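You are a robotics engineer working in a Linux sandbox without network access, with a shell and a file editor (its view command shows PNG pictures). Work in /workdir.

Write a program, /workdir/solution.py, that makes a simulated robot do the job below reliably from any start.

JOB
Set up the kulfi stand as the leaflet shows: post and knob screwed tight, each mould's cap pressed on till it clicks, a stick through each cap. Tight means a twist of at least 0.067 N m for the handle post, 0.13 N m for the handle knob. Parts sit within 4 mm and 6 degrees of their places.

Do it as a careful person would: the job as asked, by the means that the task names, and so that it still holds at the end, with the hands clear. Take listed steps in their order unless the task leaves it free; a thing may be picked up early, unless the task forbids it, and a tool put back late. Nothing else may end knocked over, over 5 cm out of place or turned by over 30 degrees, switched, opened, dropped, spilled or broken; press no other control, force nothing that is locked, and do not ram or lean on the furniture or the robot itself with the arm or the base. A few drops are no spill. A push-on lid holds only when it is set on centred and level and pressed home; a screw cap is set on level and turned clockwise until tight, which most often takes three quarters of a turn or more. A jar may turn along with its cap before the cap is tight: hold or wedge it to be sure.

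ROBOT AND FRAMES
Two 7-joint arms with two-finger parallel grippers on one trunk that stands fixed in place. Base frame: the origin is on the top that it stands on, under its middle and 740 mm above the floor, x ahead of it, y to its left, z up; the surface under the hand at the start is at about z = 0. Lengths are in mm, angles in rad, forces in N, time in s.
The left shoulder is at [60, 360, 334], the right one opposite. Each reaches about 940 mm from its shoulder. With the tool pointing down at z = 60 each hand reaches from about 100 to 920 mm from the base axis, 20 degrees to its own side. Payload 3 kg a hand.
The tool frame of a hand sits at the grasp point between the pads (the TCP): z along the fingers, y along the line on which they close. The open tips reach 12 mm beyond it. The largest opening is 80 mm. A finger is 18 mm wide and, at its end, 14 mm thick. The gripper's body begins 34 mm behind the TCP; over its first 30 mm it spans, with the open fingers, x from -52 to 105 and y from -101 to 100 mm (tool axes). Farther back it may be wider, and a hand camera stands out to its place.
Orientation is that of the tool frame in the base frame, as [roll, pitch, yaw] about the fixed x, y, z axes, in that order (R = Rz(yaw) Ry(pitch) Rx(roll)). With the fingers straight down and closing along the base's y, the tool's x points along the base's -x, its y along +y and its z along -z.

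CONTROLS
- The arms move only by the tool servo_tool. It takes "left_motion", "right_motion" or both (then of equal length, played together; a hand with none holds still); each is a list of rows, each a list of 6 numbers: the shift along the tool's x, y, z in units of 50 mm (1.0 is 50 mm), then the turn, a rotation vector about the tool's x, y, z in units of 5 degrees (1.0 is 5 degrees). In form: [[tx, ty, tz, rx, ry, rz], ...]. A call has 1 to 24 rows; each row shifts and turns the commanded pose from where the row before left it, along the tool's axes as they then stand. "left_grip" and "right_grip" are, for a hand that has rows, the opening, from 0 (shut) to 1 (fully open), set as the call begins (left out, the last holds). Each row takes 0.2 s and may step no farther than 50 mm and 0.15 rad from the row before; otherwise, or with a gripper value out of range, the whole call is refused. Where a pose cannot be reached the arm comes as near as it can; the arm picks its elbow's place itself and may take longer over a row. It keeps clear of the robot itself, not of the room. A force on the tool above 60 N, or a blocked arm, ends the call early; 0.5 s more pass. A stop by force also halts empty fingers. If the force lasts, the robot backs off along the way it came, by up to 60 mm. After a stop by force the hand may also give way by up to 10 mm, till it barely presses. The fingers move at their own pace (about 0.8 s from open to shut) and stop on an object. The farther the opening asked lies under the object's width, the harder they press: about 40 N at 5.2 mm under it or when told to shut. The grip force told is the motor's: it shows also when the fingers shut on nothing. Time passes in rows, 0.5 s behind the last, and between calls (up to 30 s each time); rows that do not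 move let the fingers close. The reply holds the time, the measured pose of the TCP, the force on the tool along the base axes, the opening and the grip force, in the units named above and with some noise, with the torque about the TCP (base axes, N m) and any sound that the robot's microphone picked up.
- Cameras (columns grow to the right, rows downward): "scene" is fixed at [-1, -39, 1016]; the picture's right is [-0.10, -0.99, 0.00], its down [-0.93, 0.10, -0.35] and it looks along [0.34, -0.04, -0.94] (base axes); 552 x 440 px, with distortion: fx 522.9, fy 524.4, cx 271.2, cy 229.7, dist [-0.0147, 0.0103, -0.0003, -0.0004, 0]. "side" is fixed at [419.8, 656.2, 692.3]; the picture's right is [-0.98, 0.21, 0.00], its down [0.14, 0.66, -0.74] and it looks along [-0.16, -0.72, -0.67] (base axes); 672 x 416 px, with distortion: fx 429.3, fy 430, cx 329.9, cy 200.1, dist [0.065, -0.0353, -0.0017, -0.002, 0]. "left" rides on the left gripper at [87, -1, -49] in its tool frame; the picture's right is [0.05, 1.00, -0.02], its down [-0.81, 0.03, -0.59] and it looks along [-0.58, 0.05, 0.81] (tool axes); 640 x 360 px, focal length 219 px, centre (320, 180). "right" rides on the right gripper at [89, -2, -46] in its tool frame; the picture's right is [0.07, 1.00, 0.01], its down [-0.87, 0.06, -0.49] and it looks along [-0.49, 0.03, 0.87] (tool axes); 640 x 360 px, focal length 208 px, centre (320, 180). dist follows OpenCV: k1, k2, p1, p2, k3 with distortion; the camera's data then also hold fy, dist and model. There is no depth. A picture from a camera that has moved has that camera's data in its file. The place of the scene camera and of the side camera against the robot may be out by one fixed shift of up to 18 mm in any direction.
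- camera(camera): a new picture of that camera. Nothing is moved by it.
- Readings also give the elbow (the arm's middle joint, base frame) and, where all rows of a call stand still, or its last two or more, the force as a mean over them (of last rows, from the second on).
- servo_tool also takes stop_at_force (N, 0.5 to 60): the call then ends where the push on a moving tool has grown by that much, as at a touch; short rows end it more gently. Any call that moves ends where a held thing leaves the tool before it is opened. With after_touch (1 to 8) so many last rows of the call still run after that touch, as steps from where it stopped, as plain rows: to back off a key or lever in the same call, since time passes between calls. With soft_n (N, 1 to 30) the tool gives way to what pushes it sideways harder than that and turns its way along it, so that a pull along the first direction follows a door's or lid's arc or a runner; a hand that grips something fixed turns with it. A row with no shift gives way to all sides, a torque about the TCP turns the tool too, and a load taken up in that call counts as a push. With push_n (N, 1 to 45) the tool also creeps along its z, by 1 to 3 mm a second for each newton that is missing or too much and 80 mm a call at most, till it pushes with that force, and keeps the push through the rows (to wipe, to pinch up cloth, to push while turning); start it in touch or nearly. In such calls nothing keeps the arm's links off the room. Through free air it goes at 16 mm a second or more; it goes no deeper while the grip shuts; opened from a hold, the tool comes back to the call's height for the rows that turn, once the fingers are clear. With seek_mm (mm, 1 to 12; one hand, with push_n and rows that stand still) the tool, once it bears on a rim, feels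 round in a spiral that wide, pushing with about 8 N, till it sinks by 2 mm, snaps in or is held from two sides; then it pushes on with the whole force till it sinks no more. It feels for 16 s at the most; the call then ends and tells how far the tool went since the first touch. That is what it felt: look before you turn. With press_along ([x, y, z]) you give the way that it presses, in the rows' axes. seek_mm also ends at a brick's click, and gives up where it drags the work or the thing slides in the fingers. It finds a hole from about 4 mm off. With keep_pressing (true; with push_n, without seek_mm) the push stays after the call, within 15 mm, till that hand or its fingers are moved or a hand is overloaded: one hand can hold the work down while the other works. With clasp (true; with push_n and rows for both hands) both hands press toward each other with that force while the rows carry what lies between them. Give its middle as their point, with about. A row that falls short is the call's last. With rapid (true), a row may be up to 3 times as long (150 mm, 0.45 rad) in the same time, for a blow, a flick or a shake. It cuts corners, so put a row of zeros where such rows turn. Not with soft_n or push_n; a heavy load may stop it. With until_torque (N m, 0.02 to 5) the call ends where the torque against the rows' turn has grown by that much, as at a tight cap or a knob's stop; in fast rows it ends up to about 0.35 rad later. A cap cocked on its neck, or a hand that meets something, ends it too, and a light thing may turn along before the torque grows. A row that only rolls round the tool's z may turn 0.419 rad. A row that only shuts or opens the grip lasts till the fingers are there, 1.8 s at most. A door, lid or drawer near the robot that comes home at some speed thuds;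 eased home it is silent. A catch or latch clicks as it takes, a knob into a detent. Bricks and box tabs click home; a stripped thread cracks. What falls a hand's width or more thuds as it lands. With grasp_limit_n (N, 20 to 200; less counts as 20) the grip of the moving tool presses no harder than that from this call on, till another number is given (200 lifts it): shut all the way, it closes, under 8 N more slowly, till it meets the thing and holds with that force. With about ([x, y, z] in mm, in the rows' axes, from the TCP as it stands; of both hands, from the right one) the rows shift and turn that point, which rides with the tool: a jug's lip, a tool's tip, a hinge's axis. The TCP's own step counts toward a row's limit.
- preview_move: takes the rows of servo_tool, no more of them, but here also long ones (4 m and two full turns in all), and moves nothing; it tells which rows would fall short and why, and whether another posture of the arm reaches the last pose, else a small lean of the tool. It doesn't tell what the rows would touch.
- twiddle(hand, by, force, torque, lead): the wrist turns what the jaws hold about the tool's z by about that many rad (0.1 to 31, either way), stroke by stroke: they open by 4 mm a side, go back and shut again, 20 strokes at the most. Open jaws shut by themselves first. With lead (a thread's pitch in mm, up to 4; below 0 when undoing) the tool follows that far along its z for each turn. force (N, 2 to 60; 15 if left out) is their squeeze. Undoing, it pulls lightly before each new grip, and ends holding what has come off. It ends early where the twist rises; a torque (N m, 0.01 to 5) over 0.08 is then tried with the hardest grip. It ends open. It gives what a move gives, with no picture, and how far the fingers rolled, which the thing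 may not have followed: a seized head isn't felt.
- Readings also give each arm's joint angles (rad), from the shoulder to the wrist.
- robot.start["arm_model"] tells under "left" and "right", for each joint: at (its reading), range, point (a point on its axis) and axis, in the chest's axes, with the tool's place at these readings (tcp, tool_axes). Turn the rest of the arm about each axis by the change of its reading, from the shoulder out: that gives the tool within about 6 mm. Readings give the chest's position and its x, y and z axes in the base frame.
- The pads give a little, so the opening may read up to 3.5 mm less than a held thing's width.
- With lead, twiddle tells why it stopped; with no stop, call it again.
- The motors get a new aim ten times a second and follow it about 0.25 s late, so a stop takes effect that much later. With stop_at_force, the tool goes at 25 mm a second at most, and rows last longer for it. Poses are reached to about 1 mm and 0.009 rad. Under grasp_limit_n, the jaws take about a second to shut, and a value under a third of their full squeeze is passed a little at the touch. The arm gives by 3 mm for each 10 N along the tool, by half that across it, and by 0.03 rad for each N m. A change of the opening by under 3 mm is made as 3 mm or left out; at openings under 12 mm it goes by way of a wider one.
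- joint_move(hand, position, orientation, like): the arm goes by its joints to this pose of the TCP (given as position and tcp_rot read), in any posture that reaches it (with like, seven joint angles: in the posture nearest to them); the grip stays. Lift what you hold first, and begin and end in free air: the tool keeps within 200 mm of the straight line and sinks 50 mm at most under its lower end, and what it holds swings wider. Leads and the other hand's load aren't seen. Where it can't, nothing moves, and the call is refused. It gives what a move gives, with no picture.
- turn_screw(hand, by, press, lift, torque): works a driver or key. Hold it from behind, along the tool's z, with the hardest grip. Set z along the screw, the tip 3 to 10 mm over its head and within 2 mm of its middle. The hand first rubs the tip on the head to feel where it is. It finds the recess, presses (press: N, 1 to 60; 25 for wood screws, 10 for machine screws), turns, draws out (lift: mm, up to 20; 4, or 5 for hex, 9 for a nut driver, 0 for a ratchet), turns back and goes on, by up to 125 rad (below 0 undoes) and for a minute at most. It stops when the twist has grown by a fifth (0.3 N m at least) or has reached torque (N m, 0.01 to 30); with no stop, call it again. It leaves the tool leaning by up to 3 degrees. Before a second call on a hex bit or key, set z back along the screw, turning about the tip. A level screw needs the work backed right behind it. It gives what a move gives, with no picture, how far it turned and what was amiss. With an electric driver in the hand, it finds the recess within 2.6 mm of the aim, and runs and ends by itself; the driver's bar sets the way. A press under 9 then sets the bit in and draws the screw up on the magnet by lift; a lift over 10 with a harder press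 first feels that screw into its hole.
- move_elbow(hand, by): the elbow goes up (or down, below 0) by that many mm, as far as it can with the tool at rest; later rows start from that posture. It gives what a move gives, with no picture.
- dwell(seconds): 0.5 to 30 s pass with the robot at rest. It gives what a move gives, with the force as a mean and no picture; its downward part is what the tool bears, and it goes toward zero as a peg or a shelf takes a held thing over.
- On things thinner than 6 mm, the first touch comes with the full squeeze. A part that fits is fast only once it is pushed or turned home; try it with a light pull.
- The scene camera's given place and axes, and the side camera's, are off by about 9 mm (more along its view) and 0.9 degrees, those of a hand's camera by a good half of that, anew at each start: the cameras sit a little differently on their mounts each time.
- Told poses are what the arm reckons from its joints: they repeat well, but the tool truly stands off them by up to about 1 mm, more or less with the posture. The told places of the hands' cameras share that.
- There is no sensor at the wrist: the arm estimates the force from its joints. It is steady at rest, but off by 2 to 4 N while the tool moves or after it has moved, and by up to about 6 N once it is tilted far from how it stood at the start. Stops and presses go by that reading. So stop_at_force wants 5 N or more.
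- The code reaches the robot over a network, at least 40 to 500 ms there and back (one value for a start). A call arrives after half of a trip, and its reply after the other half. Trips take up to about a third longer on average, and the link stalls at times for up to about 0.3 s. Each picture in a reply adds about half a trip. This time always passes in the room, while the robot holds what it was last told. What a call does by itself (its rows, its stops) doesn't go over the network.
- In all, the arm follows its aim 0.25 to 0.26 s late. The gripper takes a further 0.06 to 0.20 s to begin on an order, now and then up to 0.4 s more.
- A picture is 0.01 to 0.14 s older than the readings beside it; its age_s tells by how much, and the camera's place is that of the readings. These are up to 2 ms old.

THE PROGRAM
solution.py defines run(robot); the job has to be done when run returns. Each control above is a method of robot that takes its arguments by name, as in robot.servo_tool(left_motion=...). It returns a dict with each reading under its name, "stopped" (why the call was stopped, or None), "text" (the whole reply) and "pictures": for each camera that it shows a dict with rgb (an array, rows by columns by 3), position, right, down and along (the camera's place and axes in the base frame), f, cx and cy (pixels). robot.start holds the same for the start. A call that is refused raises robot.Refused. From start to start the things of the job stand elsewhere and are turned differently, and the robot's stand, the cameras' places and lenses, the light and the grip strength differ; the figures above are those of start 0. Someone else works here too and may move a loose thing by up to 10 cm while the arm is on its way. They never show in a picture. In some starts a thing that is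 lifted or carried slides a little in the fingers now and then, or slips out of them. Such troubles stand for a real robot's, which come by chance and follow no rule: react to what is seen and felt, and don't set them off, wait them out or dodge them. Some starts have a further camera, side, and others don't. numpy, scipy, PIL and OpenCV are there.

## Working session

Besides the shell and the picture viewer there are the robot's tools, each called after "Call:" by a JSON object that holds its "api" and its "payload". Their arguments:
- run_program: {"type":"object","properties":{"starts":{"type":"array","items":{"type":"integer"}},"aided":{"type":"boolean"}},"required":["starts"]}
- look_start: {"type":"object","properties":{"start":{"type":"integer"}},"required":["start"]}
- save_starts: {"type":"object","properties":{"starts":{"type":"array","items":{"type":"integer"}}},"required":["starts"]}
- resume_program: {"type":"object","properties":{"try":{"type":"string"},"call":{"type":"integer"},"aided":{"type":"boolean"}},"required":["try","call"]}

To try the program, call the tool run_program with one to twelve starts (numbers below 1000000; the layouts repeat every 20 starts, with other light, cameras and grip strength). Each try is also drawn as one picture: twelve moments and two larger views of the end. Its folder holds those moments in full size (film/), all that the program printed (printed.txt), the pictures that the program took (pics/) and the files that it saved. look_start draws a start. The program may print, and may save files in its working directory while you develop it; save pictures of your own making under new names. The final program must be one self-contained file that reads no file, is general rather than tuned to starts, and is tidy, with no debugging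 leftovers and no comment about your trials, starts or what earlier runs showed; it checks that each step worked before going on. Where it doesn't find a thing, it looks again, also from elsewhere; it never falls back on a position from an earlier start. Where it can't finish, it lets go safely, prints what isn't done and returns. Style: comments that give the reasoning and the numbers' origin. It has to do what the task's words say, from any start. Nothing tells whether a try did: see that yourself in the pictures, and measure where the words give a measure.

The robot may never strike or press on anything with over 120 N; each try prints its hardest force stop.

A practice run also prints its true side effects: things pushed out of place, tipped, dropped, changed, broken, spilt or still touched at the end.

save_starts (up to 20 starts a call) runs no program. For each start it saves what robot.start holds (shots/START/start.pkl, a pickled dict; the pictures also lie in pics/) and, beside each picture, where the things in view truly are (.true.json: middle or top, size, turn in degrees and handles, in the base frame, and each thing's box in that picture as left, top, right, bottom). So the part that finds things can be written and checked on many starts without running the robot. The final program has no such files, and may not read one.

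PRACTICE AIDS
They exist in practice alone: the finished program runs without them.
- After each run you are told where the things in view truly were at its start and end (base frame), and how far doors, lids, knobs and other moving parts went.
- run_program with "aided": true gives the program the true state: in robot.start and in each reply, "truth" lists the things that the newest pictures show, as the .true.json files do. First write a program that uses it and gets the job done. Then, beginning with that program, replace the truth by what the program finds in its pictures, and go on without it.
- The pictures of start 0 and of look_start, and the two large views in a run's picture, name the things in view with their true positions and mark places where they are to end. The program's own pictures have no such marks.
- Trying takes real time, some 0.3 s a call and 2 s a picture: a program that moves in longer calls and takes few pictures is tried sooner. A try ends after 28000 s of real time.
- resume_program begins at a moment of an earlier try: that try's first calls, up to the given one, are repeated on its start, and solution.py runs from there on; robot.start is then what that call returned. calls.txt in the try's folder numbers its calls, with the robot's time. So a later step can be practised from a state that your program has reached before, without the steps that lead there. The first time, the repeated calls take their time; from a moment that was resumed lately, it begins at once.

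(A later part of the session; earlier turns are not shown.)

```bash
cd /workdir; sed -n 1,480p dev/p3_job.py
```

```text
# ---- the job -------------------------------------------------------------------------------

# Heights at the kit's middle size. `grip`: of the TCP over the part's foot; `side_grips`: the same
# for a fallen part. `entry` and `home`: of its foot over the counter, where it can first touch the
# stand and where it belongs. `lean` is the one preferred; it takes the hand's body away from the knob.
Handling = namedtuple("Handling", "count grip side_grips entry home lean")
HANDLING = {POST: Handling(1, 66, (66, 45), 67, 56, 0.0), KNOB: Handling(1, 21, (17,), 142, 132, 0.0),
            MOULD: Handling(6, 82, (78,), 56, 8.5, 0.45), CAP: Handling(6, 13, (4,), 93.5, 85, 0.45),
            STICK: Handling(6, 120, (118, 100, 82, 48, 30, 12), 103, 12.3, 0.3)}
Grasp = namedtuple("Grasp", "cost placings posture pose")  # with no posture, the arm is upright
TIGHT = {POST: 0.067, KNOB: 0.13}   # N m, from the task
LOOSE_FIT = {POST: 5.5, KNOB: 3.0}  # how far they slip over their studs before the thread takes
SLIDE = 30                          # the most that a stick can slide in the fingers and still be held
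BOARD = 8                           # thickness of the boards that most parts stand on
LEANS = (-0.55, -0.45, -0.3, -0.15, 0.0, 0.1, 0.2, 0.3, 0.45, 0.6, 0.7, 0.8, 0.9, 1.0, 1.15)
YAWS = np.radians(np.arange(0, 360, 2.5))
ASKEW = np.linspace(-0.7, 0.7, 7)   # yaws from a fallen part's axis at which it can be gripped
UTMOST = -1.1, 1.7                  # leans at which a fallen part can be held upright
EYE, SIGHT = np.array([88, 0, -47]), 0.45  # a hand's camera, and the angle from the tool's z of its picture's upper middle
ROLLS = np.linspace(-2.7, 2.7, 15)  # of the forearm, for parts in tight places
# Views (turn from the arm's bearing, lean, distance) so unlike that they show how a camera sits.
CALIBRATION_VIEWS = ((0, 0.6, 210), (1.3, 0.25, 210), (0, 0, 220), (-1.3, 0.35, 210), (-2.5, 0.25, 210), (-1, 0.45, 290))


class Job:
    def __init__(self, robot):
        self.robot, self.room = robot, Room()
        self.arms = self.left, self.right = Arm(robot, "left", self.room), Arm(robot, "right", self.room)
        self.left.other, self.right.other = self.right, self.left
        self.working, self.scale = self.left, np.ones(1)
        self.stand = Part(STAND, np.zeros(3), self.scale)
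        self.loose = []    # parts seen on the counter
        self.fitted = {}   # parts on the stand, by (kind, seat)
        self.plans = {}    # placings already worked out
        self.failures = [] # (arm, rolled, place) of attempts to take a part that have failed
        self.searched = {} # how many parts of a kind were missing after the last full search
        self.fruitless = 0 # full searches in a row that found no part to go on with
        self.bumps = []    # columns where the fingers met something that the pictures didn't show
        self.tried = []    # poses chosen for the part at hand; another attempt keeps away from them
        self.mishaps = {}  # where a part of a kind was last lost
        self.placed = None # (arm, seat) of a part that has been set down but not checked yet
        self.undone = [f"{kind.name} {number + 1}" if handling.count > 1 else kind.name
                       for kind, handling in HANDLING.items() for number in range(handling.count)]

    @property
    def counter(self):
        return self.stand.position[2]

    def level(self, height):
        return self.counter + self.scale[0] * height

    def free_seats(self, kind):
        return [seat for seat in range(HANDLING[kind].count) if (kind, seat) not in self.fitted]

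    def travel_height(self, arm):
        """Hand and load pass 15 over the knob, which at 157 is the highest thing of the kit."""
        hanging = np.linalg.norm(arm.held.place[:3]) + SLIDE / 2 if arm.held else 0
        leans = [arm.pose[4]] + ([np.clip(upright_lean(arm.held), *UTMOST)] if arm.held else [])
        return self.level(157) + max(hanging, 18, *(droop(lean)[1] for lean in leans)) + 15

    def obstacles(self, but=None):
        parts = [part for part in (self.stand, *self.loose, *self.fitted.values()) if part is not but]
        # An arm's base is a pillar on a wider foot that reaches back; a cloth lies in the corner.
        fixed = [[arm.base[0] - back, arm.base[1], *size] for arm in self.arms for back, *size in ((0, 76, 400), (45, 95, 160))]
        fixed += MAST + [[*self.room.place(330, -460)[:2], 100, 60]]
        return [column for part in parts for column in part.columns()] + fixed + self.bumps

    # ---- looking ---------------------------------------------------------------------------

    def use(self, arm, point):
        """Makes way for this arm to work at the point, once the stand is found and with it the walls."""
        if self.stand.likeness:
            self.working = arm.other
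            self.park(arm.other, point)
        self.working = arm

    def park(self, arm, point):
        """Takes the whole arm 460 from the stand and the point; nearer, the robot keeps the other hand off them."""
        def distance(poses):
            return sum(np.min([span(arm.base + share * (poses[..., :3] - arm.base) - place) + 150 * (1 - share)
                               for share in (0.33, 0.66, 1)], 0).clip(max=460) for place in (self.stand.position, point))
        poses = np.array([[*(arm.base + reach * unit(yaw))[:2], 300, yaw, 0.2] for reach in range(240, 600, 50)
                          for yaw in arm.side * np.arange(-0.6, 1.3, 0.2)])
        poses = poses[arm.upright(poses)[1] > 0]
        if distance(arm.pose) < distance(poses).max() - 25:
            self.reach_any(arm, poses[np.argsort(0.02 * span(poses - arm.pose) - distance(poses))])

    def reach_any(self, arm, poses):
        """Goes to the first of the poses that it can; if none will do from here, from the open."""
        for again in (False, True) if len(poses) else ():
            if again:
                arm.cornered = True
                self.get_clear(arm)
            for pose, in spaced([(pose,) for pose in poses], 45):
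                try:
                    return arm.travel(pose, self.travel_height(arm), None if arm.held else 80)
                except NoWay:
                    continue
        raise NoWay(f"the {arm.name} arm has no way there")

    def view(self, arm):
        """A picture in which the load, if there is one, is measured and then blanked out."""
        view, part = arm.view(), arm.held
        if part:
            if part.kind in (MOULD, CAP) and not part.fallen:
                # Between the pads it can slide along x and z and swing about y.
                fit([view], [part], [(part.place, [2, 0.5, 2, 0.005, 0.03, 0.005])], (10, 4, 2))
            view.hide(part.rims(2))
        return view

    def look(self, arm, point, eye, earlier=(), turns=(-1.6, -0.8, 0, 0.8, 1.6), leans=(0, 0.3, 0.55)):
        """A picture with the point in its upper middle, clear of the fingers, from as near the
        wanted `eye` as the arm can go and not from where `earlier` ones were taken; or None."""
        self.use(arm, point)
        eyes = grid(eye, 240, 30)
        poses = np.concatenate([np.c_[eyes, arm.bearing(eyes) + arm.side * turn, np.full(len(eyes), lean)]
                                for turn in turns for lean in leans])
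        axes = tool_axes(poses)
        poses[:, :3] -= axes @ EYE
        poses[:, 2] = np.maximum(poses[:, 2], self.travel_height(arm))
        eyes = poses[:, :3] + axes @ EYE
        x, y, z = np.einsum("ni,nij->jn", point - eyes, axes)
        down, aside = np.arctan2(-x, z) - SIGHT, y / np.hypot(x, z)
        costs = span(eyes - eye) + 500 * down ** 2 + 100 * aside ** 2
        costs += 15 * np.abs(poses[:, 3] - arm.bearing(poses)) + 10 * np.abs(poses[:, 3] - arm.pose[3])
        for view in earlier:
            costs += 3 * np.maximum(80 - span(eyes - view.eye), 0)
        order = np.argsort(costs)
        poses = poses[order[(np.abs(down[order]) < 0.35) & (np.abs(aside[order]) < 0.7)]]
        try:
            self.reach_any(arm, poses[arm.upright(poses)[1] > 3])
        except NoWay:
            return None
        return self.view(arm)

    def look_round(self, arm, point, eyes=((-80, 75), (-80, -75), (45, 0))):
        """The eyes lie ahead and left of the point. Sticks stand in a row from left to right,
        and would hide each other from an eye in line with it."""
        views = []
        for ahead, left in eyes:
            view = self.look(arm, point, point * [1, 1, 0] + self.room.axes @ [ahead, left, 290], views)
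            views += [view] if view else []
        return views

    def find_stand(self):
        """A wide search ahead of the robot, and a second picture from above what it has found. The
        left hand does it: the right arm starts near the side wall, whose place isn't known yet."""
        start = self.robot.start["pictures"]
        yaw = counter_heading([View(start[name], np.zeros(6)) for name in ("scene", "left", "right")])
        self.room.anchor(np.array([260.0, 0, 0]), yaw)
        for left in (0, 200, -200):
            seen = Part(STAND, [290, left, -5], self.scale)
            for reach, step, turns, sizes in ((240, 4, 8, 5), (45, 3, 12, 6)):
                view = self.look(self.left, seen.position + 50 * UP, seen.position + 280 * UP) or self.left.view()
                seen = find_empty_stand(view, grid(seen.position, reach, step), np.arange(turns) * np.pi / 3 / turns,
                                        np.linspace(0.9, 1.1, sizes), 0.85 * step)
            if seen.likeness > STAND.least and self.room.gap(seen.position) > 0:
                self.stand.place[:], self.scale[:], self.stand.likeness = seen.place, seen.scale, seen.likeness
                return self.room.anchor(seen.position * [1, 1, 0], yaw)
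        raise Trouble("the stand was not found")

    def calibrate(self, arm):
        """A hand's camera sits some 5 mm and half a degree off its told place. Things that stand
        still must stay put whichever way the hand is turned, and that gives the correction."""
        stand, mount_spread = self.stand, [6, 6, 6, 0.01, 0.01, 0.01]
        arm.mount[:] = 0
        hub, views, matches = stand.at(50 * UP), [], []
        for turn, lean, distance in CALIBRATION_VIEWS:
            back = -tool_axes(np.array([0, 0, 0, arm.bearing(hub) + arm.side * turn, lean - SIGHT]))[:, 2]
            view = self.look(arm, hub, hub + distance * back, turns=[turn], leans=[lean])
            seen = view and find_empty_stand(view, grid(stand.position, 32, 2), stand.place[5] + np.linspace(-0.06, 0.06, 4),
                                             self.scale + np.linspace(-0.06, 0.06, 7), 2)
            if seen and seen.likeness > 0.7 * STAND.least:
                fit([view], [seen], [(seen.place, [3, 3, 10, 0, 0, 0.03])], (3, 2))
                views.append(view)
                matches.append(match(view, seen, 2)._replace(part=stand))
        if len(views) < 4:
            raise Trouble("the stand shows in too few pictures")
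        free = [(arm.mount, mount_spread), (stand.place, [20, 20, 10, 0, 0, 0.1]), (self.scale, 0.05)]
        adjust(matches, [(array, array.copy(), spread) for array, spread in free], 2)
        if max(np.median(np.abs(misfit(found))) for found in matches) > 2:
            raise Trouble("the pictures of the stand don't agree")
        # Highlights wander on the stand; the plain edges of moulds and caps make it exact.
        side = self.room.place(0, arm.side * 240) + self.counter * UP
        more = views + self.look_round(arm, side, ((-90, 95), (-90, -95), (80, 0)))
        self.note(more, side, 480, (MOULD, CAP))
        marks, self.loose = self.loose, []
        fit(more, marks if len(marks) > 3 else marks + [stand], [(arm.mount, mount_spread)]
            + [(part.place, [5, 5, 5, 0.05 * (part.kind is CAP), 0.05 * (part.kind is CAP), 0]) for part in marks], (3, 2, 2))
        fit(views, [stand], free[1:], (4, 2, 2))

    def get_bearings(self):
        self.find_stand()
        self.calibrate(self.right)
        self.calibrate(self.left)

    def wanted(self, kind):
        """How many parts of this kind should still be on the counter."""
        return len(self.free_seats(kind)) - sum(arm.held.kind is kind for arm in self.arms if arm.held)

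    def ground(self, middle, reach, step, heights):
        """Places where a part may stand. The leaflet shows printed parts, and the robot has round
        things of its own, so these are left out."""
        feet = grid([*middle[:2], self.counter], reach, step, heights)
        taken = [self.stand.columns()[0]] + [[*arm.base[:2], 85, 400] for arm in self.arms]
        return feet[(self.room.gap(feet) > 0) & (gap_to_columns(feet, taken) > 0)]

    def note(self, views, middle, reach, kinds=tuple(HANDLING)):
        """Renews what is known of the loose parts round this place."""
        for kind in kinds:
            # A stick only stands in a socket on its board.
            feet = self.ground(middle, reach, 2.5, (BOARD,) if kind is STICK else (0, BOARD))
            self.renew(kind, spot(views, kind, self.scale, feet) if self.wanted(kind) else [], views)

    def renew(self, kind, parts, views):
        """A poorer sighting doesn't replace a better one, and only a good look shows that a part is gone."""
        for old in (part for part in self.loose if part.kind is kind):
            same = [new for new in parts if span(new.middle - old.middle) < 12 + 0.3 * kind.height * (old.fallen and new.fallen)]
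            if same and same[0].likeness > (0.85 if same[0].fallen == old.fallen else 1) * old.likeness:
                continue
            if in_sight(views, old) < 1.9 or still_there(views, old):
                parts = [part for part in parts if part not in same] + [old]
        parts.sort(key=lambda part: -part.likeness)
        self.loose = [part for part in self.loose if part.kind is not kind] + parts[:self.wanted(kind)]

    def note_fallen(self, kind, views, middle, reach):
        """Looks for a part that has fallen: on the counter, the boards, the stand's base, rings or moulds."""
        on_stand = grid(self.stand.position, 90, 3.5, self.scale[0] * np.array([7, 54, 90, 97]))
        ground = np.r_[self.ground(middle, reach, 2.5, (0, BOARD)), on_stand[span(on_stand - middle) < reach]]
        # A stick never comes to rest on its end, nor a cap on its side.
        parts = spot(views, kind, self.scale, ground) if kind is not STICK else []
        parts += [spot_fallen(views, kind, self.scale, ground)] if kind is not CAP else []
        known = [part for part in (*self.loose, *self.fitted.values()) if part.kind is kind and not part.fallen and kind is not KNOB]
        for part in parts:
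            # What lies far from where the part was lost is more likely to be something else.
            part.likeness -= span(part.middle - self.mishaps.get(kind, part.middle)) / 3000
        parts = [part for part in parts if part.likeness > part.look.least
                 and all(np.linalg.norm(part.middle - other.middle) > 15 for other in known)]
        best = sorted(parts, key=lambda part: -part.likeness)[:1]
        self.renew(kind, best[:], views)
        return best

    def survey(self, arm, middle):
        views = self.look_round(arm, middle)
        if len(views) < 2:
            views += self.look_round(arm.other, middle)
        if len(views) < 2:
            raise Trouble("neither hand can look there")
        self.note(views, middle, 230)
        return views

    def search(self, kind):
        """Looks over the counter, patch by patch, till all parts of this kind are plainly seen. A part
        that the last search left missing waits till no other is to be had."""
        def missing():
            return self.wanted(kind) - sum(part.kind is kind and part.likeness > part.look.least + 0.1 for part in self.loose)

        def survey(middle):
            return self.survey(self.left if (middle - self.room.origin) @ self.room.axes[:, 1] > 0 else self.right, middle)

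        side = -1 if kind in (CAP, STICK) else 1
        patches = [self.room.place(ahead, side * left) + UP * kind.height / 2 for left in (250, 420, 60, -250, -420)
                   for ahead in ((-40, -190, 110) if kind in TIGHT else (110, -40, -190))]
        if kind in self.mishaps:
            patches = sorted([self.mishaps[kind], *patches], key=lambda patch: span(patch - self.mishaps[kind]))
        to_be_had = any(part.kind is kind and len(self.failed_at(part)) < 4 for part in self.loose)
        for middle in patches:
            if missing() <= to_be_had * self.searched.get(kind, 0) or self.fruitless == 3:
                return
            try:
                views = survey(middle := middle + 40 * self.fruitless * unit(2 * self.fruitless))
                if missing() and (kind in self.mishaps or kind in self.searched):
                    for part in self.note_fallen(kind, views, middle, 200):
                        self.note_fallen(kind, survey(part.middle), part.middle, 60)
            except Trouble:
                self.recover()
        self.searched[kind] = missing()
        self.fruitless = 0 if any(part.kind is kind for part in self.loose) else self.fruitless + 1

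    def marks(self):
        """What shows of the stand and of the parts on it."""
        tops = [self.fitted.get((CAP, seat)) or self.fitted.get((MOULD, seat)) for seat in range(6)]
        tops = [part for part in tops if part]
        return tops if len(tops) > 2 else tops + [self.stand]

    def track_stand(self, views):
        """Finds the stand anew, and tells how far its seats have moved."""
        stand, before, place = self.stand, self.stand.at(SEATS), self.stand.place.copy()
        shown = [mark for mark in self.marks() if in_sight(views, mark) > 0.6]
        for marks, reach, step, turns in ((shown if len(shown) > 1 else self.marks(), 4, 2, range(-30, 30, 2)),
                                          (self.marks(), 130, 3.5, range(-44, 45, 4))):
            if views and align(views, stand, marks, grid(place[:3], reach, step), place[5] + np.radians(turns)) > 1:
                fit(views, self.marks(), [(stand.place, [3, 3, 0, 0, 0, 0.05])], (4, 2, 2))
                return span(stand.at(SEATS) - before).max()
        stand.place[:] = place
        raise Trouble("the stand is not to be seen")

    def inspect(self, arm, eyes=((-10, 55), (-10, -55))):
        views = self.look_round(arm, self.stand.at(70 * UP), eyes)
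        self.track_stand(views)
        return views

    # ---- planning --------------------------------------------------------------------------

    def seat_foot(self, kind, seat):
        """Where the part's foot belongs, in the stand's axes: on the axis of what it goes onto."""
        under = self.fitted.get(({CAP: MOULD, STICK: CAP}.get(kind), seat))
        middle = under.place if under else self.scale * SEATS[seat] * (kind is MOULD)
        return np.array([*middle[:2], self.scale[0] * HANDLING[kind].home])

    def stances(self, arm, point, lean, opening, columns, lift, sweep=0.0, yaws=YAWS[::3]):
        """Poses at the point, of all these yaws that the arm and the things around allow, and their costs."""
        turns = np.sort((wrap(yaws - arm.bearing(point)) + [[-2 * np.pi], [0], [2 * np.pi]]).ravel())
        turns = turns[np.abs(turns) < 3.7]
        poses = np.array([[*point, arm.bearing(point) + turn, lean] for turn in turns])
        joints, slack = arm.upright(poses)
        # A hand that leans far brings wrist and forearm down among the parts.
        middles, radii = arm.balls(joints)
        low = [column for column in columns if column[3] < self.level(158) and column[2] < 95]
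        good = (slack > 0) & ((gap_to_columns(middles[:, :-4], low) - radii[:-4]).min(1) > 0)
        for moved in (shifted(poses, up=lift / 2), shifted(poses, up=lift), shifted(poses, turn=-sweep)):
            if good.any() and (moved != poses).any():
                good[good] = arm.upright(moved[good])[1] > 0
        poses, turns, joints = poses[good], turns[good], joints[good]
        gaps = clearance(poses, opening, columns)
        costs = self.risk(poses, gaps) + 0.5 * np.abs(turns - sweep / 2) + 3 * joints[:, 4] ** 2
        return poses[gaps > 0], costs[gaps > 0]

    def rolled_stances(self, arm, point, lean, opening, columns, yaws):
        """The same with the forearm rolled, which is only worth it where all else is awkward; and their joint angles."""
        poses = np.array([[*point, yaw, lean] for yaw in yaws])
        gaps = clearance(poses, opening, columns)
        poses, gaps = (np.repeat(values[gaps > 0], len(ROLLS), 0) for values in (poses, gaps))
        if not len(poses):
            return poses, gaps, []
        joints, slack = arm.rolled(poses, np.resize(ROLLS, len(poses)))
        poses, good = arm.on_lap(poses, joints), slack > 0
        return poses[good], (self.risk(poses, gaps) + 30 - np.minimum(slack, 20) / 2)[good], joints[good]

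    def risk(self, poses, gaps):
        """Room for the hand counts, up to 9 mm of it, and so does being like a pose that has failed."""
        alike = [np.abs((poses - pose) / [20, 20, 40, 0.4, 0.12]).max(1) < 1 for pose in self.tried]
        return 0.5 * np.maximum(9 - gaps, 0) ** 2 + 8 * sum(alike)

    def can_reach(self, arm, pose, lift, opening, columns):
        hover = arm.hover(pose, lift)
        for route in arm.ways_to(hover, self.travel_height(arm)):
            way = np.r_[route, line(hover, pose, 12)]
            if not keeps_clear(way, opening, columns):
                break
            if arm.may_follow(way):
                return True
            if arm.may_follow(route):
                break
        return False

    def placings(self, arm, kind, lean):
        """(cost, seat, pose) for setting such a part on the stand, the cheapest first."""
        key = arm, kind, lean, len(self.loose), len(self.fitted), len(self.tried), self.stand.place.tobytes()
        if key in self.plans:
            return self.plans[key]
        options, width = [], self.scale[0] * kind.width
        for seat in self.free_seats(kind):
            foot = self.stand.position + self.stand.axes @ self.seat_foot(kind, seat)
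            poses, costs = self.stances(arm, foot + self.grip_height(kind, lean) * UP, lean, release_opening(width),
                                        self.obstacles(), self.level(165) - foot[2], 0.9 * (kind in TIGHT))
            options += [(cost, seat, pose) for cost, pose in zip(costs, poses)]
        self.plans[key] = cheapest_first(options)
        return self.plans[key]

    def choose_seat(self, arm, kind, options):
        """Of the seats that are fairly easy to serve, the one nearest the arm's base comes first:
        it leaves the fewest stances, and its neighbours would take some of those away."""
        def urgency(option):
            return option[0] + 0.08 * span(option[2][:3] - arm.base)
        for _, seat, pose in spaced(sorted(options, key=urgency)):
            if self.can_reach(arm, pose, 30, release_opening(self.scale[0] * kind.width), self.obstacles()):
                return seat, pose
        return None

    def highest_grip(self, kind, lean):
        """The fingertips have to reach 7 down the part's wall."""
        return self.scale[0] * kind.high - 7 + 12 * np.cos(lean) + 9 * abs(np.sin(lean))

    def grip_height(self, kind, lean):
        """A tall part is held more surely up to 10 deeper, as far as the hand's body stays 9 over its
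        top. The fingertips always stay 2 over the part's foot, and the rest of the hand 4."""
        grip, top = self.scale[0] * HANDLING[kind].grip, self.scale[0] * kind.height
        deep = np.clip(top + 9 + droop(lean)[1], grip - 10, grip)
        return max(grip if kind in (KNOB, CAP) else deep, *(droop(lean) + [2, 4]))

    def holds_on(self, part, rolled):
        """The places to grip the part, as (TCP, lean, yaws, lean that then holds it upright, cost)."""
        kind, axis = part.kind, part.axes[:, 2]
        for lean in LEANS:
            if part.fallen:
                # The wrist leans along its axis, one way or the other; jaws that are askew turn it as they shut.
                for grip, way in product(HANDLING[kind].side_grips, (1, -1)):
                    point = part.at(grip * UP)
                    point[2] = max(point[2], max(part.rims()[:, 2].min(), self.counter) + 3 + droop(lean)[0])
                    from_top = kind.height - grip
                    upright = wrap(lean - way * np.arccos(axis[2]))
                    if kind is STICK and grip < from_top:
                        from_top, upright = grip, wrap(upright + np.pi)
                    if point[2] - droop(lean)[1] > self.counter + BOARD + 3:
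                        yield point, lean, heading(way * axis) + ASKEW, upright, 0.15 * from_top + 25 * abs(upright - 0.3)
            elif self.grip_height(kind, lean) < self.highest_grip(kind, lean):
                # Low parts lie between tall ones, so their yaws are tried finely.
                yaws = YAWS[::2 if rolled else 1 if kind in (KNOB, CAP) else 3]
                yield part.position + self.grip_height(kind, lean) * axis, lean, yaws, lean, 6 * abs(lean - HANDLING[kind].lean)

    def grasps(self, arm, part, columns, rolled, views=()):
        """Unlike ways to take the part, the cheapest first."""
        options, opening = [], grasp_opening(part)
        for point, lean, yaws, upright, extra in self.holds_on(part, rolled):
            if rolled:
                poses, costs, postures = self.rolled_stances(arm, point, lean, opening, columns, yaws)
            else:
                # Tall parts have to come straight up out of their sockets.
                poses, costs = self.stances(arm, point, lean, opening, columns, 0 if is_low(part) else 28, yaws=yaws)
                postures = [None] * len(poses)
            if len(poses):
                placings = None if needs_righting(part, upright) else self.placings(arm, part.kind, round(upright, 2))
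                costs += extra + 80 * np.abs(tool_axes(poses)[:, :, 1] @ part.axes[:, 2])
                costs += 0.7 * placings[0][0] if placings else 45 + 25 * (placings is None)
                if is_low(part) and views:
                    costs += 25 * darkness_beside(views, part, poses)
                options += [Grasp(cost, placings, posture, pose) for cost, posture, pose in zip(costs, postures, poses)]
        return spaced(cheapest_first(options))

    def failed_at(self, part):
        return [(arm, rolled) for arm, rolled, place in self.failures if span(place - part.middle) < 8]

    def choose_part(self, kind):
        """The arm, whether it rolls its forearm, and the part. The most awkward part goes first, while
        there are seats to choose from; one that has failed goes last."""
        choices = []
        for part in (part for part in self.loose if part.kind is kind):
            failed = self.failed_at(part)
            near = min(self.arms, key=lambda arm: span(part.position - arm.base) + 150 * (arm is not self.working))
            ways, columns = [], self.obstacles(but=part)
            # The far arm and rolled postures are only worked out where all before them cost over `worth`.
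            for arm, rolled, extra, worth in ((near, False, 0, 0), (near.other, False, 8, 20),
                                              (near, True, 0, 28), (near.other, True, 0, 28)):
                if all(way[0] > worth for way in ways):
                    ways += [(grasp.cost + extra + 12 * failed.count((arm, rolled)), arm, rolled)
                             for grasp in self.grasps(arm, part, columns, rolled)[:1]]
            if ways:
                cost, arm, rolled = cheapest_first(ways)[0]
                choices.append((100 * (len(failed) // 2) + 5 * (arm is not self.working) - cost, arm, rolled, part))
        if not choices:
            raise Trouble(f"no {kind.name} was found that a hand can get at")
        return cheapest_first(choices)[0][1:]

    def way_in(self, arm, grasp, part, columns):
        """For a rolled posture: the pose in the open to start from, the joint angles to swing through,
        and the poses from there to just over the part. () for an upright one; None if there is no way."""
        opening, lift = grasp_opening(part), hover_height(part, grasp.pose)
        if grasp.posture is None:
            return () if self.can_reach(arm, grasp.pose, lift, opening, columns) else None
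        hover = arm.hover(grasp.pose, lift)
        postures = arm.follow(grasp.posture, line(grasp.pose, hover, 10))
        if postures is None or not keeps_clear([hover, grasp.pose], opening, columns):
            return None
        poses, joints = arm.retreat(postures[-1], hover, arm.free_space(postures[-1], self.obstacles(), opening))
        # With each attempt that fails, a tighter swing is worth asking for.
        if arm.crowding(joints[None])[0] > 10 * len(self.failed_at(part)) or \
                any("no clear posture" in arm.objection(pose[None]) for pose in (grasp.pose, *poses[:10:3])):
            return None
        found = arm.way_out(joints, arm.free_space(joints, self.obstacles(), opening), self.travel_height(arm))
        if found and self.can_reach(arm, found[1], 0, opening, columns):
            return found[1], found[0][::-1], poses[::-1]
        return None

    def sockets(self, views, middle, reach):
        """Columns for the boards' empty holders."""
        feet = grid([*middle[:2], self.level(BOARD)], reach, 2.5)
        return [socket.columns()[0] for kind in SOCKETS for socket in spot(views, kind, self.scale, feet)]
```

```bash
cd /workdir; sed -n 481,990p dev/p3_job.py
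```

```text
    def choose_grasp(self, arm, rolled, part, views):
        """The best pose to take the part that also suits a free seat, and the way in; or None."""
        columns, unfit = self.obstacles(but=part), set()
        if is_low(part):
            # A dark knob looks like a socket itself.
            columns += [socket for socket in self.sockets(views, part.middle, 140 + 60 * part.fallen)
                        if span(socket[:3] - part.middle) > part.width / 2 + 3]
        for grasp in self.grasps(arm, part, columns, rolled, views):
            if id(grasp.placings) not in unfit and (way := self.way_in(arm, grasp, part, columns)) is not None:
                if grasp.placings is None or self.choose_seat(arm, part.kind, grasp.placings):
                    return grasp.pose, way
                unfit.add(id(grasp.placings))
        if not unfit:
            self.failures += self.failures[-1:] * 2
            raise Trouble(f"the {arm.name} hand can't get at a {part.kind.name} that way")
        return None

    # ---- handling --------------------------------------------------------------------------

    def nearest(self, kind, point):
        parts = [part for part in self.loose if part.kind is kind and span(part.middle - point) < 60]
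        if not parts:
            raise Trouble(f"a {kind.name} is no longer where it was")
        return min(parts, key=lambda part: span(part.middle - point))

    def take(self, kind):
        """Picks up a part of this kind, once the tall things that stand round it are known."""
        self.search(STICK if kind in (CAP, STICK) else MOULD)
        self.search(kind)
        arm, rolled, part = self.choose_part(kind)
        self.failures.append((arm, rolled, part.middle))
        views = self.survey(arm, part.middle)
        if part.fallen or kind is KNOB and kind in self.mishaps:
            self.note_fallen(kind, views, part.middle, 60)
        part = self.nearest(kind, part.middle)
        self.use(arm, part.position)
        pose, way = self.choose_grasp(arm, rolled, part, views) or self.turn_stand(arm, kind)
        self.tried.append(pose)
        expected, hover = part.middle, arm.hover(pose, hover_height(part, pose))
        arm.travel(way[0] if way else hover, self.travel_height(arm), grasp_opening(part))
        if way:
            if not (arm.swing(way[1]) and arm.may_follow(np.r_[way[2], line(hover, pose, 10)], np.pi)):
                raise NoWay(f"the {arm.name} arm can't roll its forearm there")
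            arm.play(way[2])

        # A last look from just above it: someone may have moved it while the hand was on its way.
        # If a new survey has found it in the same place again, it only shows badly from here.
        view = arm.view()
        if still_there([view], part):
            refine(views + [view], part)
        elif len(self.failed_at(part)) < 2:
            raise Trouble(f"a {kind.name} is no longer where it was")
        pose, hover = shifted([pose, hover], part.middle - expected)
        arm.settle(hover)
        self.seize(arm, part, pose)
        arm.move(hover if is_low(part) else shifted(arm.pose, up=28), 12)
        return arm

    def seize(self, arm, part, pose):
        """Comes down to the pose and grips the part."""
        kind = part.kind
        # A finger may land on the board beside a part; 2.5 of its wall are still enough for a grip.
        short = min(BOARD, part.position[2] + self.highest_grip(kind, pose[4]) + 4.5 - pose[2])
        way = np.r_[line(arm.aim, pose, 6), [pose]]
        if part.fallen:
            short = min(BOARD, part.width / 2)
        if part.fallen and kind is STICK:
            # It is so thin that the fingertips have to go down till they touch what it lies on.
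            way = line(arm.aim, shifted(pose, up=-7), 2)
        if arm.feel(way) and arm.pose[2] > pose[2] + short:
            self.bumps += [[*(arm.position + side * arm.axes[:, 1] * (arm.opening / 2 + 7))[:2], 7, arm.pose[2] - 8]
                           for side in (-1, 1)]
            raise Trouble(f"the hand met something beside a {kind.name}")
        arm.grip(0)
        if not holds(arm, part.width):
            raise Trouble(f"the grip missed a {kind.name}")
        self.loose.remove(part)
        if kind is STICK and (arm.position - part.middle) @ part.axes[:, 2] < 0:
            part = part.reversed()
        arm.held, arm.source, self.bumps = part.held_by(arm), arm.pose, []
        # The flat pads centre the part between them and square it to their faces.
        foot, axis = arm.held.place[:3], arm.held.rest_axes[:, 2]
        arm.held.rest_axes = tool_axes(np.array([0, 0, 0, 0, upright_lean(arm.held)])).T
        foot[:] = (foot + foot @ axis * (arm.held.rest_axes[:, 2] - axis)) * [1, 0, 1]

    def get_clear(self, arm):
        arm.break_out(self.obstacles(), self.travel_height(arm))
        arm.rise(self.travel_height(arm))

    def bring(self, arm, again):
        """Carries the load to just over a free seat; returns the seat and the pose that seats it."""
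        part, kind = arm.held, arm.held.kind
        self.get_clear(arm)
        self.use(arm, self.stand.position)
        # A hand that leans far sees too little of the stand as it comes down, so it looks first.
        look_first = again or not -0.25 < upright_lean(part) < 0.75
        if look_first:
            self.inspect(arm)
        seat, pose = self.choose_seat(arm, kind, self.placings(arm, kind, upright_lean(part))) or self.turn_stand(arm, kind)
        self.tried.append(pose)

        def seated():
            home = np.array([0, 0, 0, pose[3], upright_lean(part)])
            foot = self.stand.position + self.stand.axes @ self.seat_foot(kind, seat)
            return shifted(home, foot - tool_axes(home) @ part.place[:3])

        def check():
            view, known = self.view(arm), self.stand.place.copy()
            if not look_first and self.track_stand([view]) > (7 if self.stand in self.marks() else 3):
                raise Trouble("the stand has been moved")
            if self.stand in self.marks():
                # One slanting picture of the bare, shiny stand is worth less than two from above.
                self.stand.place[:] = known

        high = shifted(seated(), up=self.level(163) - self.level(HANDLING[kind].home))
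        arm.travel(high, self.travel_height(arm))
        arm.straighten()
        check()
        over = self.scale[0] * (HANDLING[kind].entry - HANDLING[kind].home)
        over += (SLIDE - 4) * (kind is STICK)
        arm.move(shifted(seated(), up=over + 14), 25, rest=1)
        check()
        arm.settle(shifted(seated(), up=over + 8))
        return seat, seated()

    def lower(self, arm, home, beyond):
        """Goes down till something bears, the last 6 mm slowly; tells how far over `home` that was."""
        slow = shifted(home, up=6)
        way = line(slow, shifted(home, up=-beyond), 2)
        if not arm.feel(np.r_[line(arm.aim, slow, 5), way] if arm.aim[2] > slow[2] else way):
            raise Trouble("the hand met nothing where the stand should be")
        return arm.pose[2] - home[2]

    def let_go(self, arm):
        """Opens only a little, for the neighbours stand close, and draws straight up."""
        arm.grip(release_opening(max(arm.opening, arm.held.width if arm.held else 0)))
        arm.held = None
        arm.move(shifted(arm.pose, up=45), 15)

    def put_back(self, arm):
        """Sets the load, if there is one, back where it came from."""
        if arm.held:
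            self.use(arm, arm.source[:3])
            arm.travel(arm.hover(arm.source, 30 + SLIDE), self.travel_height(arm))
            arm.settle(shifted(arm.source, up=28))
            arm.feel(line(arm.aim, shifted(arm.source, up=-3), 5))
            self.loose.append(arm.held.held_by(None))
            self.let_go(arm)

    def set_upright(self, arm):
        """Stands a badly held part on a bare place, from where it can be taken like any other."""
        part, middle = arm.held, self.room.place(-20, 190 * arm.side)
        self.get_clear(arm)
        self.search(MOULD)
        self.search(STICK)
        views = self.survey(arm, middle)
        self.use(arm, middle)
        columns = self.obstacles() + self.sockets(views, middle, 300)
        feet = self.ground(middle, 230, 15, (0,))
        feet = feet[is_bare(views, feet) & (gap_to_columns(feet, columns) > 40)]
        feet = feet[np.argsort(-gap_to_columns(feet, columns))]
        # A low part rights itself from a slant. A tall one would topple; it is rather laid down as it was.
        upright = upright_lean(part)
        leans = [np.clip(upright, -0.55, most) for most in (UTMOST[1], 1.3, 1.0)] if part.kind in (KNOB, CAP) else \
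            [upright] * int(UTMOST[0] < upright < UTMOST[1]) + [arm.source[4]]
        for lean in leans[::-1] if part.kind is KNOB else leans:
            depth = -((part.rims() - arm.position) @ arm.axes @ tool_axes(np.array([0, 0, 0, 0, lean]))[2]).min()
            height = max(depth, *(droop(lean) + [0, 3]))
            options = [option for foot in feet[::len(feet) // 20 + 1] for option in zip(
                *self.stances(arm, foot + height * UP, lean, part.width + 20, columns, 45)[::-1])]
            for _, pose in spaced(cheapest_first(options)):
                if self.can_reach(arm, pose, 45, part.width + 20, columns):
                    self.tried.append(pose)
                    arm.travel(shifted(pose, up=45), self.travel_height(arm))
                    arm.feel(line(arm.aim, shifted(pose, up=-6), 3))
                    self.mishaps[part.kind], self.placed = pose[:3] * [1, 1, 0], None
                    arm.grip(part.width + 20)
                    return self.let_go(arm)
        raise Trouble(f"there is no bare place for a {part.kind.name}")

    def start_thread(self, arm, home):
        """Slips post or knob over its stud and gives it a first turn, so that it stays there."""
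        kind = arm.held.kind
        stud_top = self.scale[0] * (HANDLING[kind].entry - HANDLING[kind].home)
        slipped = shifted(home, up=stud_top - self.scale[0] * LOOSE_FIT[kind])
        enough, heights = 0.6 * LOOSE_FIT[kind], []
        sideways = tool_axes(home)[:, 1]
        for shift in [0, 5 * sideways, 0, *(2 * unit(np.arange(6) * np.pi / 3))]:
            if heights:
                arm.move(shifted(arm.pose, up=10))
                arm.settle(shifted(slipped, shift, up=arm.pose[2] - slipped[2]))
            heights.append(self.lower(arm, shifted(slipped, shift), 16))
            # If it has slid in the fingers, a touch beside the hole tells where the stud's top is.
            if heights[-1] < (LOOSE_FIT[kind] if len(heights) < 3 else heights[1]) - enough:
                arm.move(shifted(arm.pose, up=-2, turn=-0.9), turn=0.08, pressing=True)
                arm.move(shifted(arm.aim, up=2))
                return self.let_go(arm)
        raise Trouble(f"the {kind.name} did not find its stud")

    def press_home(self, arm):
        """Pushes on till the cap clicks, which may take 42 N. Each mm of the arm's give adds about
        3 N; it also gives to the side, which the aim makes up for."""
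        touch, rest = arm.pose, arm.push
        while arm.push - rest < 46 and touch[2] - arm.aim[2] < 24:
            step = 4 if arm.push - rest < 30 else 2
            arm.move(shifted(arm.aim, (touch - arm.pose)[:3] * [1, 1, 0], up=-step), 2, rest=2, pressing=True)
            if "snap" in arm.heard:
                break
        arm.move(shifted(touch, up=min(arm.pose[2] - touch[2], 0)), 4)

    def press_cap(self, arm, home):
        arm.heard = ""
        if self.lower(arm, home, 14) > 7:
            raise Trouble("a cap met the mould's rim")
        self.press_home(arm)
        self.let_go(arm)
        # For a cap too stiff for the pads' friction, the shut fingertips push on its boss.
        boss = shifted(home, up=self.level(HANDLING[CAP].home + CAP.height) + self.grip_height(CAP, home[4]) - 2 - home[2])
        for _ in range(2):
            if "snap" not in arm.heard:
                arm.settle(shifted(boss, up=20))
                arm.grip(0)
                self.lower(arm, boss, 10)
                self.press_home(arm)
                arm.move(shifted(boss, up=30), 8)
        if "snap" not in arm.heard:
            print("A cap was pressed with over 42 N, but no click was heard.")

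    def insert_stick(self, arm, home):
        """Its end finds the hole from 2 off. Where it misses, it is tried round about, first along the
        way that it can swing between the pads. Once it is well in, it sinks the rest of the way by itself."""
        entry = self.scale[0] * (HANDLING[STICK].entry - HANDLING[STICK].home)
        end = max(-3, self.level(HANDLING[STICK].entry) + droop(home[4])[0] + 2 - home[2])
        for ahead, aside in ((0, 0), (3, 0), (-3, 0), (0, 3), (0, -3), (6, 0), (-6, 0), (9, 0), (-9, 0)):
            pose = shifted(home, ahead * unit(home[3]) + aside * tool_axes(home)[:, 1])
            if ahead or aside:
                arm.move(shifted(arm.pose, up=12))
                arm.settle(shifted(pose, up=arm.pose[2] - pose[2]))
            inside = shifted(pose, up=min(entry - 6, arm.pose[2] - pose[2]))
            arm.feel(np.r_[line(arm.aim, inside, 2.5), line(inside, shifted(pose, up=end), 5)])
            if arm.pose[2] < home[2] + entry / 2:
                return self.let_go(arm)
        raise Trouble("a stick did not go in")

    def place(self, kind):
        """Takes a part of this kind, unless a hand still holds one, and sets it on the stand."""
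        holder = next((arm for arm in self.arms if arm.held), None)
        arm = holder or self.take(kind)
        if needs_righting(arm.held, upright_lean(arm.held)) or arm.held.misses == 2:
            self.set_upright(arm)
            raise Trouble(f"a {kind.name} has to be taken anew")
        seat, home = self.bring(arm, bool(holder))
        self.placed = arm, seat
        arm.held.misses += 1
        if kind in TIGHT:
            self.start_thread(arm, home)
        elif kind is CAP:
            self.press_cap(arm, home)
        elif kind is STICK:
            self.insert_stick(arm, home)
        elif -9 < self.lower(arm, home, 16) < 6:
            self.let_go(arm)
        else:
            raise Trouble("a mould did not go in")

    def confirm(self, kind, arm, seat):
        """Sees that the part sits where it belongs; unless that is plain, from other sides as well."""
        foot = self.seat_foot(kind, seat)
        for eyes, least in ((((-10, 55), (-10, -55)), 0.55), (((70, 40), (-80, 0), (50, -60)), 0.6 * kind.least)):
            part = self.fitted[kind, seat] = Part(STICK_END if kind is STICK else kind, foot, self.scale, self.stand)
            views = self.inspect(arm, eyes)
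            if kind in TIGHT:
                return self.tighten(kind)
            refine(views, part, 2)
            if part.likeness > least and np.linalg.norm(part.place[:3] - foot) < 6:
                return True
        return False

    def add(self, kind):
        """Puts one more part of this kind on the stand; a new attempt goes on where the last one ended."""
        if not self.placed or self.placed[0].held:
            self.place(kind)
        seat, confirmed = self.placed[1], self.confirm(kind, *self.placed)
        self.placed = None
        if not confirmed:
            del self.fitted[kind, seat]
            self.mishaps[kind] = self.stand.position
            raise Trouble(f"a {kind.name} is not in its place")
        self.tried = []
        self.undone.pop(0)

    # ---- screwing --------------------------------------------------------------------------

    def over_handle(self, kind):
        """Brings a free hand, open and upright, round post or knob. Returns the arm, the pose from
        which it can turn farthest clockwise, and how far that is."""
        for arm in sorted((arm for arm in self.arms if not arm.held), key=lambda arm: arm is not self.working):
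            point = self.stand.at(UP * (HANDLING[kind].home + HANDLING[kind].grip + 2))
            yaws = self.stances(arm, point, 0.0, 50, self.obstacles(self.fitted[kind, 0]), 60)[0][:, 3]
            yaws = max(np.split(yaws, np.flatnonzero(np.diff(yaws) > 0.2) + 1), key=len)[1:-1]
            if len(yaws) < 12:
                continue
            if arm is not self.working:
                self.inspect(arm)
            pose = np.array([*self.stand.position[:2], point[2], yaws[-1], 0])
            arm.travel(shifted(pose, up=50), self.travel_height(arm), self.scale[0] * kind.width + 16)
            arm.settle(shifted(pose, up=45))
            if arm.feel(np.r_[line(arm.aim, pose, 6), [pose]]):
                raise Trouble(f"the fingers met the {kind.name}")
            for stroke in np.arange(min(yaws[-1] - yaws[0], 4.7), 0.6, -0.6):
                if not arm.objection(line(pose, shifted(pose, up=-8, turn=-stroke), turn=0.2)):
                    arm.settle(pose, pressing=False)
                    arm.aim, arm.aim_axes = pose, tool_axes(pose)
                    return arm, pose, stroke
            arm.move(shifted(pose, up=50))
        raise NoWay(f"no hand can turn the {kind.name}")

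    def tighten(self, kind):
        """Screws the part down in strokes; False if it isn't on its stud. Left alone the stand spins
        along at under 0.1 N m, so the hand also presses it on the counter: 6 mm of the arm's give
        are 15 N, which hold about 0.4 N m. That it slips beyond this spares the thread."""
        arm, pose, stroke = self.over_handle(kind)
        width, depth, turned = self.scale[0] * kind.width, 6, 0.0

        def turn(by, pace, **stop):
            """One stroke. The twist read after letting go is the reading's own offset."""
            arm.grip(0, pressing=True)
            if not holds(arm, width):
                raise Trouble(f"the grip missed the {kind.name}")
            arm.move(shifted(pose, up=-depth), 4, pressing=True)
            stopped = arm.move(shifted(pose, up=-depth, turn=-by), turn=pace, pressing=True, **stop)
            twist, yaw = arm.twist, arm.aim[3]
            arm.move(shifted(arm.aim, up=pose[2] - arm.aim[2]), 8, pressing=True)
            arm.grip(width + 12, pressing=True)
            twist -= arm.twist
            arm.move(np.array([*pose[:3], yaw, 0]), pressing=True)
            arm.move(pose, turn=0.38, pressing=True)
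            return stopped, twist, pose[3] - yaw

        def is_tight():
            """Short, slow strokes. One twist is read to about 0.07 N m, so each has to exceed what is
            asked, and together they have to do so by four times that."""
            excess = 0.0
            while excess < 0.3:
                over = turn(0.3, 0.03)[1] - TIGHT[kind]
                if over < 0.02:
                    return False
                excess += over
            return True

        arm.grip(0, pressing=True)
        if arm.opening < width / 2:
            return False
        # Either thread takes about seven turns at the most.
        while turned < 12 * 2 * np.pi:
            stopped, twist, by = turn(stroke, 0.2, until_torque=0.3)
            turned += max(by, 2)
            if stopped or twist > 0.15:
                if is_tight():
                    arm.move(shifted(pose, up=50))
                    self.inspect(arm)
                    return True
                depth = min(depth + 1.5, 12)
            if abs(arm.joints[2]) > 0.8:
                # The elbow has crept sideways with the strokes.
                arm.move(shifted(pose, up=50))
                self.get_clear(arm)
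                arm, pose, stroke = self.over_handle(kind)
        raise Trouble(f"the {kind.name} does not get tight")

    def turn_stand(self, server, kind):
        """Turns the stand by its knob till a free seat is on that arm's outer side, where every
        lean suits it, and ends the attempt. Clockwise keeps the knob tight."""
        if kind not in TIGHT:
            seats = heading(self.stand.at(SEATS[self.free_seats(kind)]) - self.stand.position)
            angle = np.min((seats - server.bearing(self.stand.position) - 1.2 * server.side - 0.5) % (2 * np.pi)) + 0.5
            try:
                arm, pose, stroke = self.over_handle(KNOB)
            except NoWay:
                self.put_back(server)
                arm, pose, stroke = self.over_handle(KNOB)
            turned = shifted(pose, turn=-min(stroke, angle))
            arm.grip(0, pressing=True)
            arm.move(turned, turn=0.1, rest=1, pressing=True)
            self.stand.place[5] += turned[3] - pose[3]
            self.let_go(arm)
            self.inspect(arm)
        raise Trouble("no free seat was within reach")

    # ---- the whole -------------------------------------------------------------------------

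    def recover(self):
        """Gets the working hand up into free air, with its load if it still has it."""
        arm = self.working
        arm.relax()
        if arm.held and not holds(arm, arm.held.width):
            self.mishaps[arm.held.kind], arm.held = arm.position * [1, 1, 0], None
        if not arm.held and arm.squeeze > 5:
            arm.grip(release_opening(arm.opening))
        self.get_clear(arm)

    def persist(self, step, *arguments, attempts=10):
        """Tries the step till it works; False if it doesn't."""
        for attempt in range(attempts):
            try:
                if attempt:
                    self.recover()
                step(*arguments)
                return True
            except (Trouble, self.robot.Refused) as trouble:
                print(f"Setback: {trouble}")
                self.working.cornered |= isinstance(trouble, NoWay)
        return False

    def assemble(self):
        """The leaflet's steps in its order."""
        return self.persist(self.get_bearings, attempts=4) and \
            all(self.persist(self.add, kind) for kind, handling in HANDLING.items() for _ in range(handling.count))

    def withdraw(self):
        """Takes the hands away, empty."""
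        for arm in self.arms:
            self.put_back(arm)
        self.park(self.working, self.stand.position)


def grasp_opening(part):
    """The jaws pass 6 from each side; round a fallen part they need room to be askew."""
    return min(1.3 * part.width + 23, 80) if part.fallen else part.width + 12


def release_opening(width):
    """Under 12 mm the gripper opens by way of a wider opening."""
    return max(width + 6, 14)


def is_low(part):
    return part.fallen or part.kind in (KNOB, CAP)


def needs_righting(part, upright):
    """Only moulds and sticks go in so easily that a grip from the side will do."""
    return part.fallen and not (part.kind in (MOULD, STICK) and UTMOST[0] < upright < UTMOST[1])


def hover_height(part, pose):
    """How far over the grasping pose the fingertips are 10 clear of the part."""
    return np.max(part.columns(), 0)[3] - pose[2] + 22


def holds(arm, width):
    """The pads give by up to 3.5, and a mould is narrower below its rim."""
    return 0.85 * width - 3.5 < arm.opening < width + 3


def still_there(views, part):
    return likeness(views, part, grid(part.position, 2, 1)).max() > 0.7 * part.look.least


def upright_lean(held):
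    """The lean at which the hand holds this load upright."""
    axis = held.holder.axes.T @ held.axes[:, 2]
    return np.arctan2(axis[0], -axis[2])


def spaced(options, apart=20, most=24):
    """The first options (..., pose) that aren't nearly the same as one before them."""
    kept = []
    for option in options:
        if all(np.abs((option[-1] - other[-1]) / [apart, apart, apart, 0.2, 0.05]).max() > 1 for other in kept):
            kept.append(option)
            if len(kept) == most:
                break
    return kept


def colours_at(views, points):
    """Mean colours of points on the ground; masked where no picture shows them."""
    return np.ma.masked_invalid([view.colour(view.pixels(points)) for view in views]).mean(0)


def is_bare(views, feet):
    """Whether all within 45 of each place is of one colour, as far as the wood's grain allows."""
    colours = colours_at(views, feet[:, None] + grid(0, 45, 7.5))
    return (colours.min(1) / colours.max(1)).min(1).filled(0) * (colours.count((1, 2)) == colours[0].size) > 0.65


def darkness_beside(views, part, poses):
    """How much darker than the rest of its surroundings it is where the fingers would come down.
    What is in their way down there is dark: the edge of a board or base plate, an empty socket."""
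    def ground(yaws):
        patch = np.array([[x, y * (part.width / 2 + out)] for x in (-12, 0, 12) for y in (-1, 1) for out in (7, 15, 22)])
        middle = np.array([*poses[0, :2], part.rims()[:, 2].min()])
        colours = colours_at(views, middle + patch[:, :1] * unit(yaws)[:, None] + patch[:, 1:] * unit(yaws + np.pi / 2)[:, None])
        return colours.filled(colours.mean())
    pale = np.percentile(ground(np.arange(12) * np.pi / 12), 75, axis=(0, 1))
    return np.clip(2.5 * (0.85 - (ground(poses[:, 3]) / pale).min(-1)), 0, 1).mean(1)


def run(robot):
    job = Job(robot)
    if not job.assemble():
        print("Not done:", ", ".join(job.undone))
        job.persist(job.recover, attempts=2)
    job.persist(job.withdraw, attempts=3)
```

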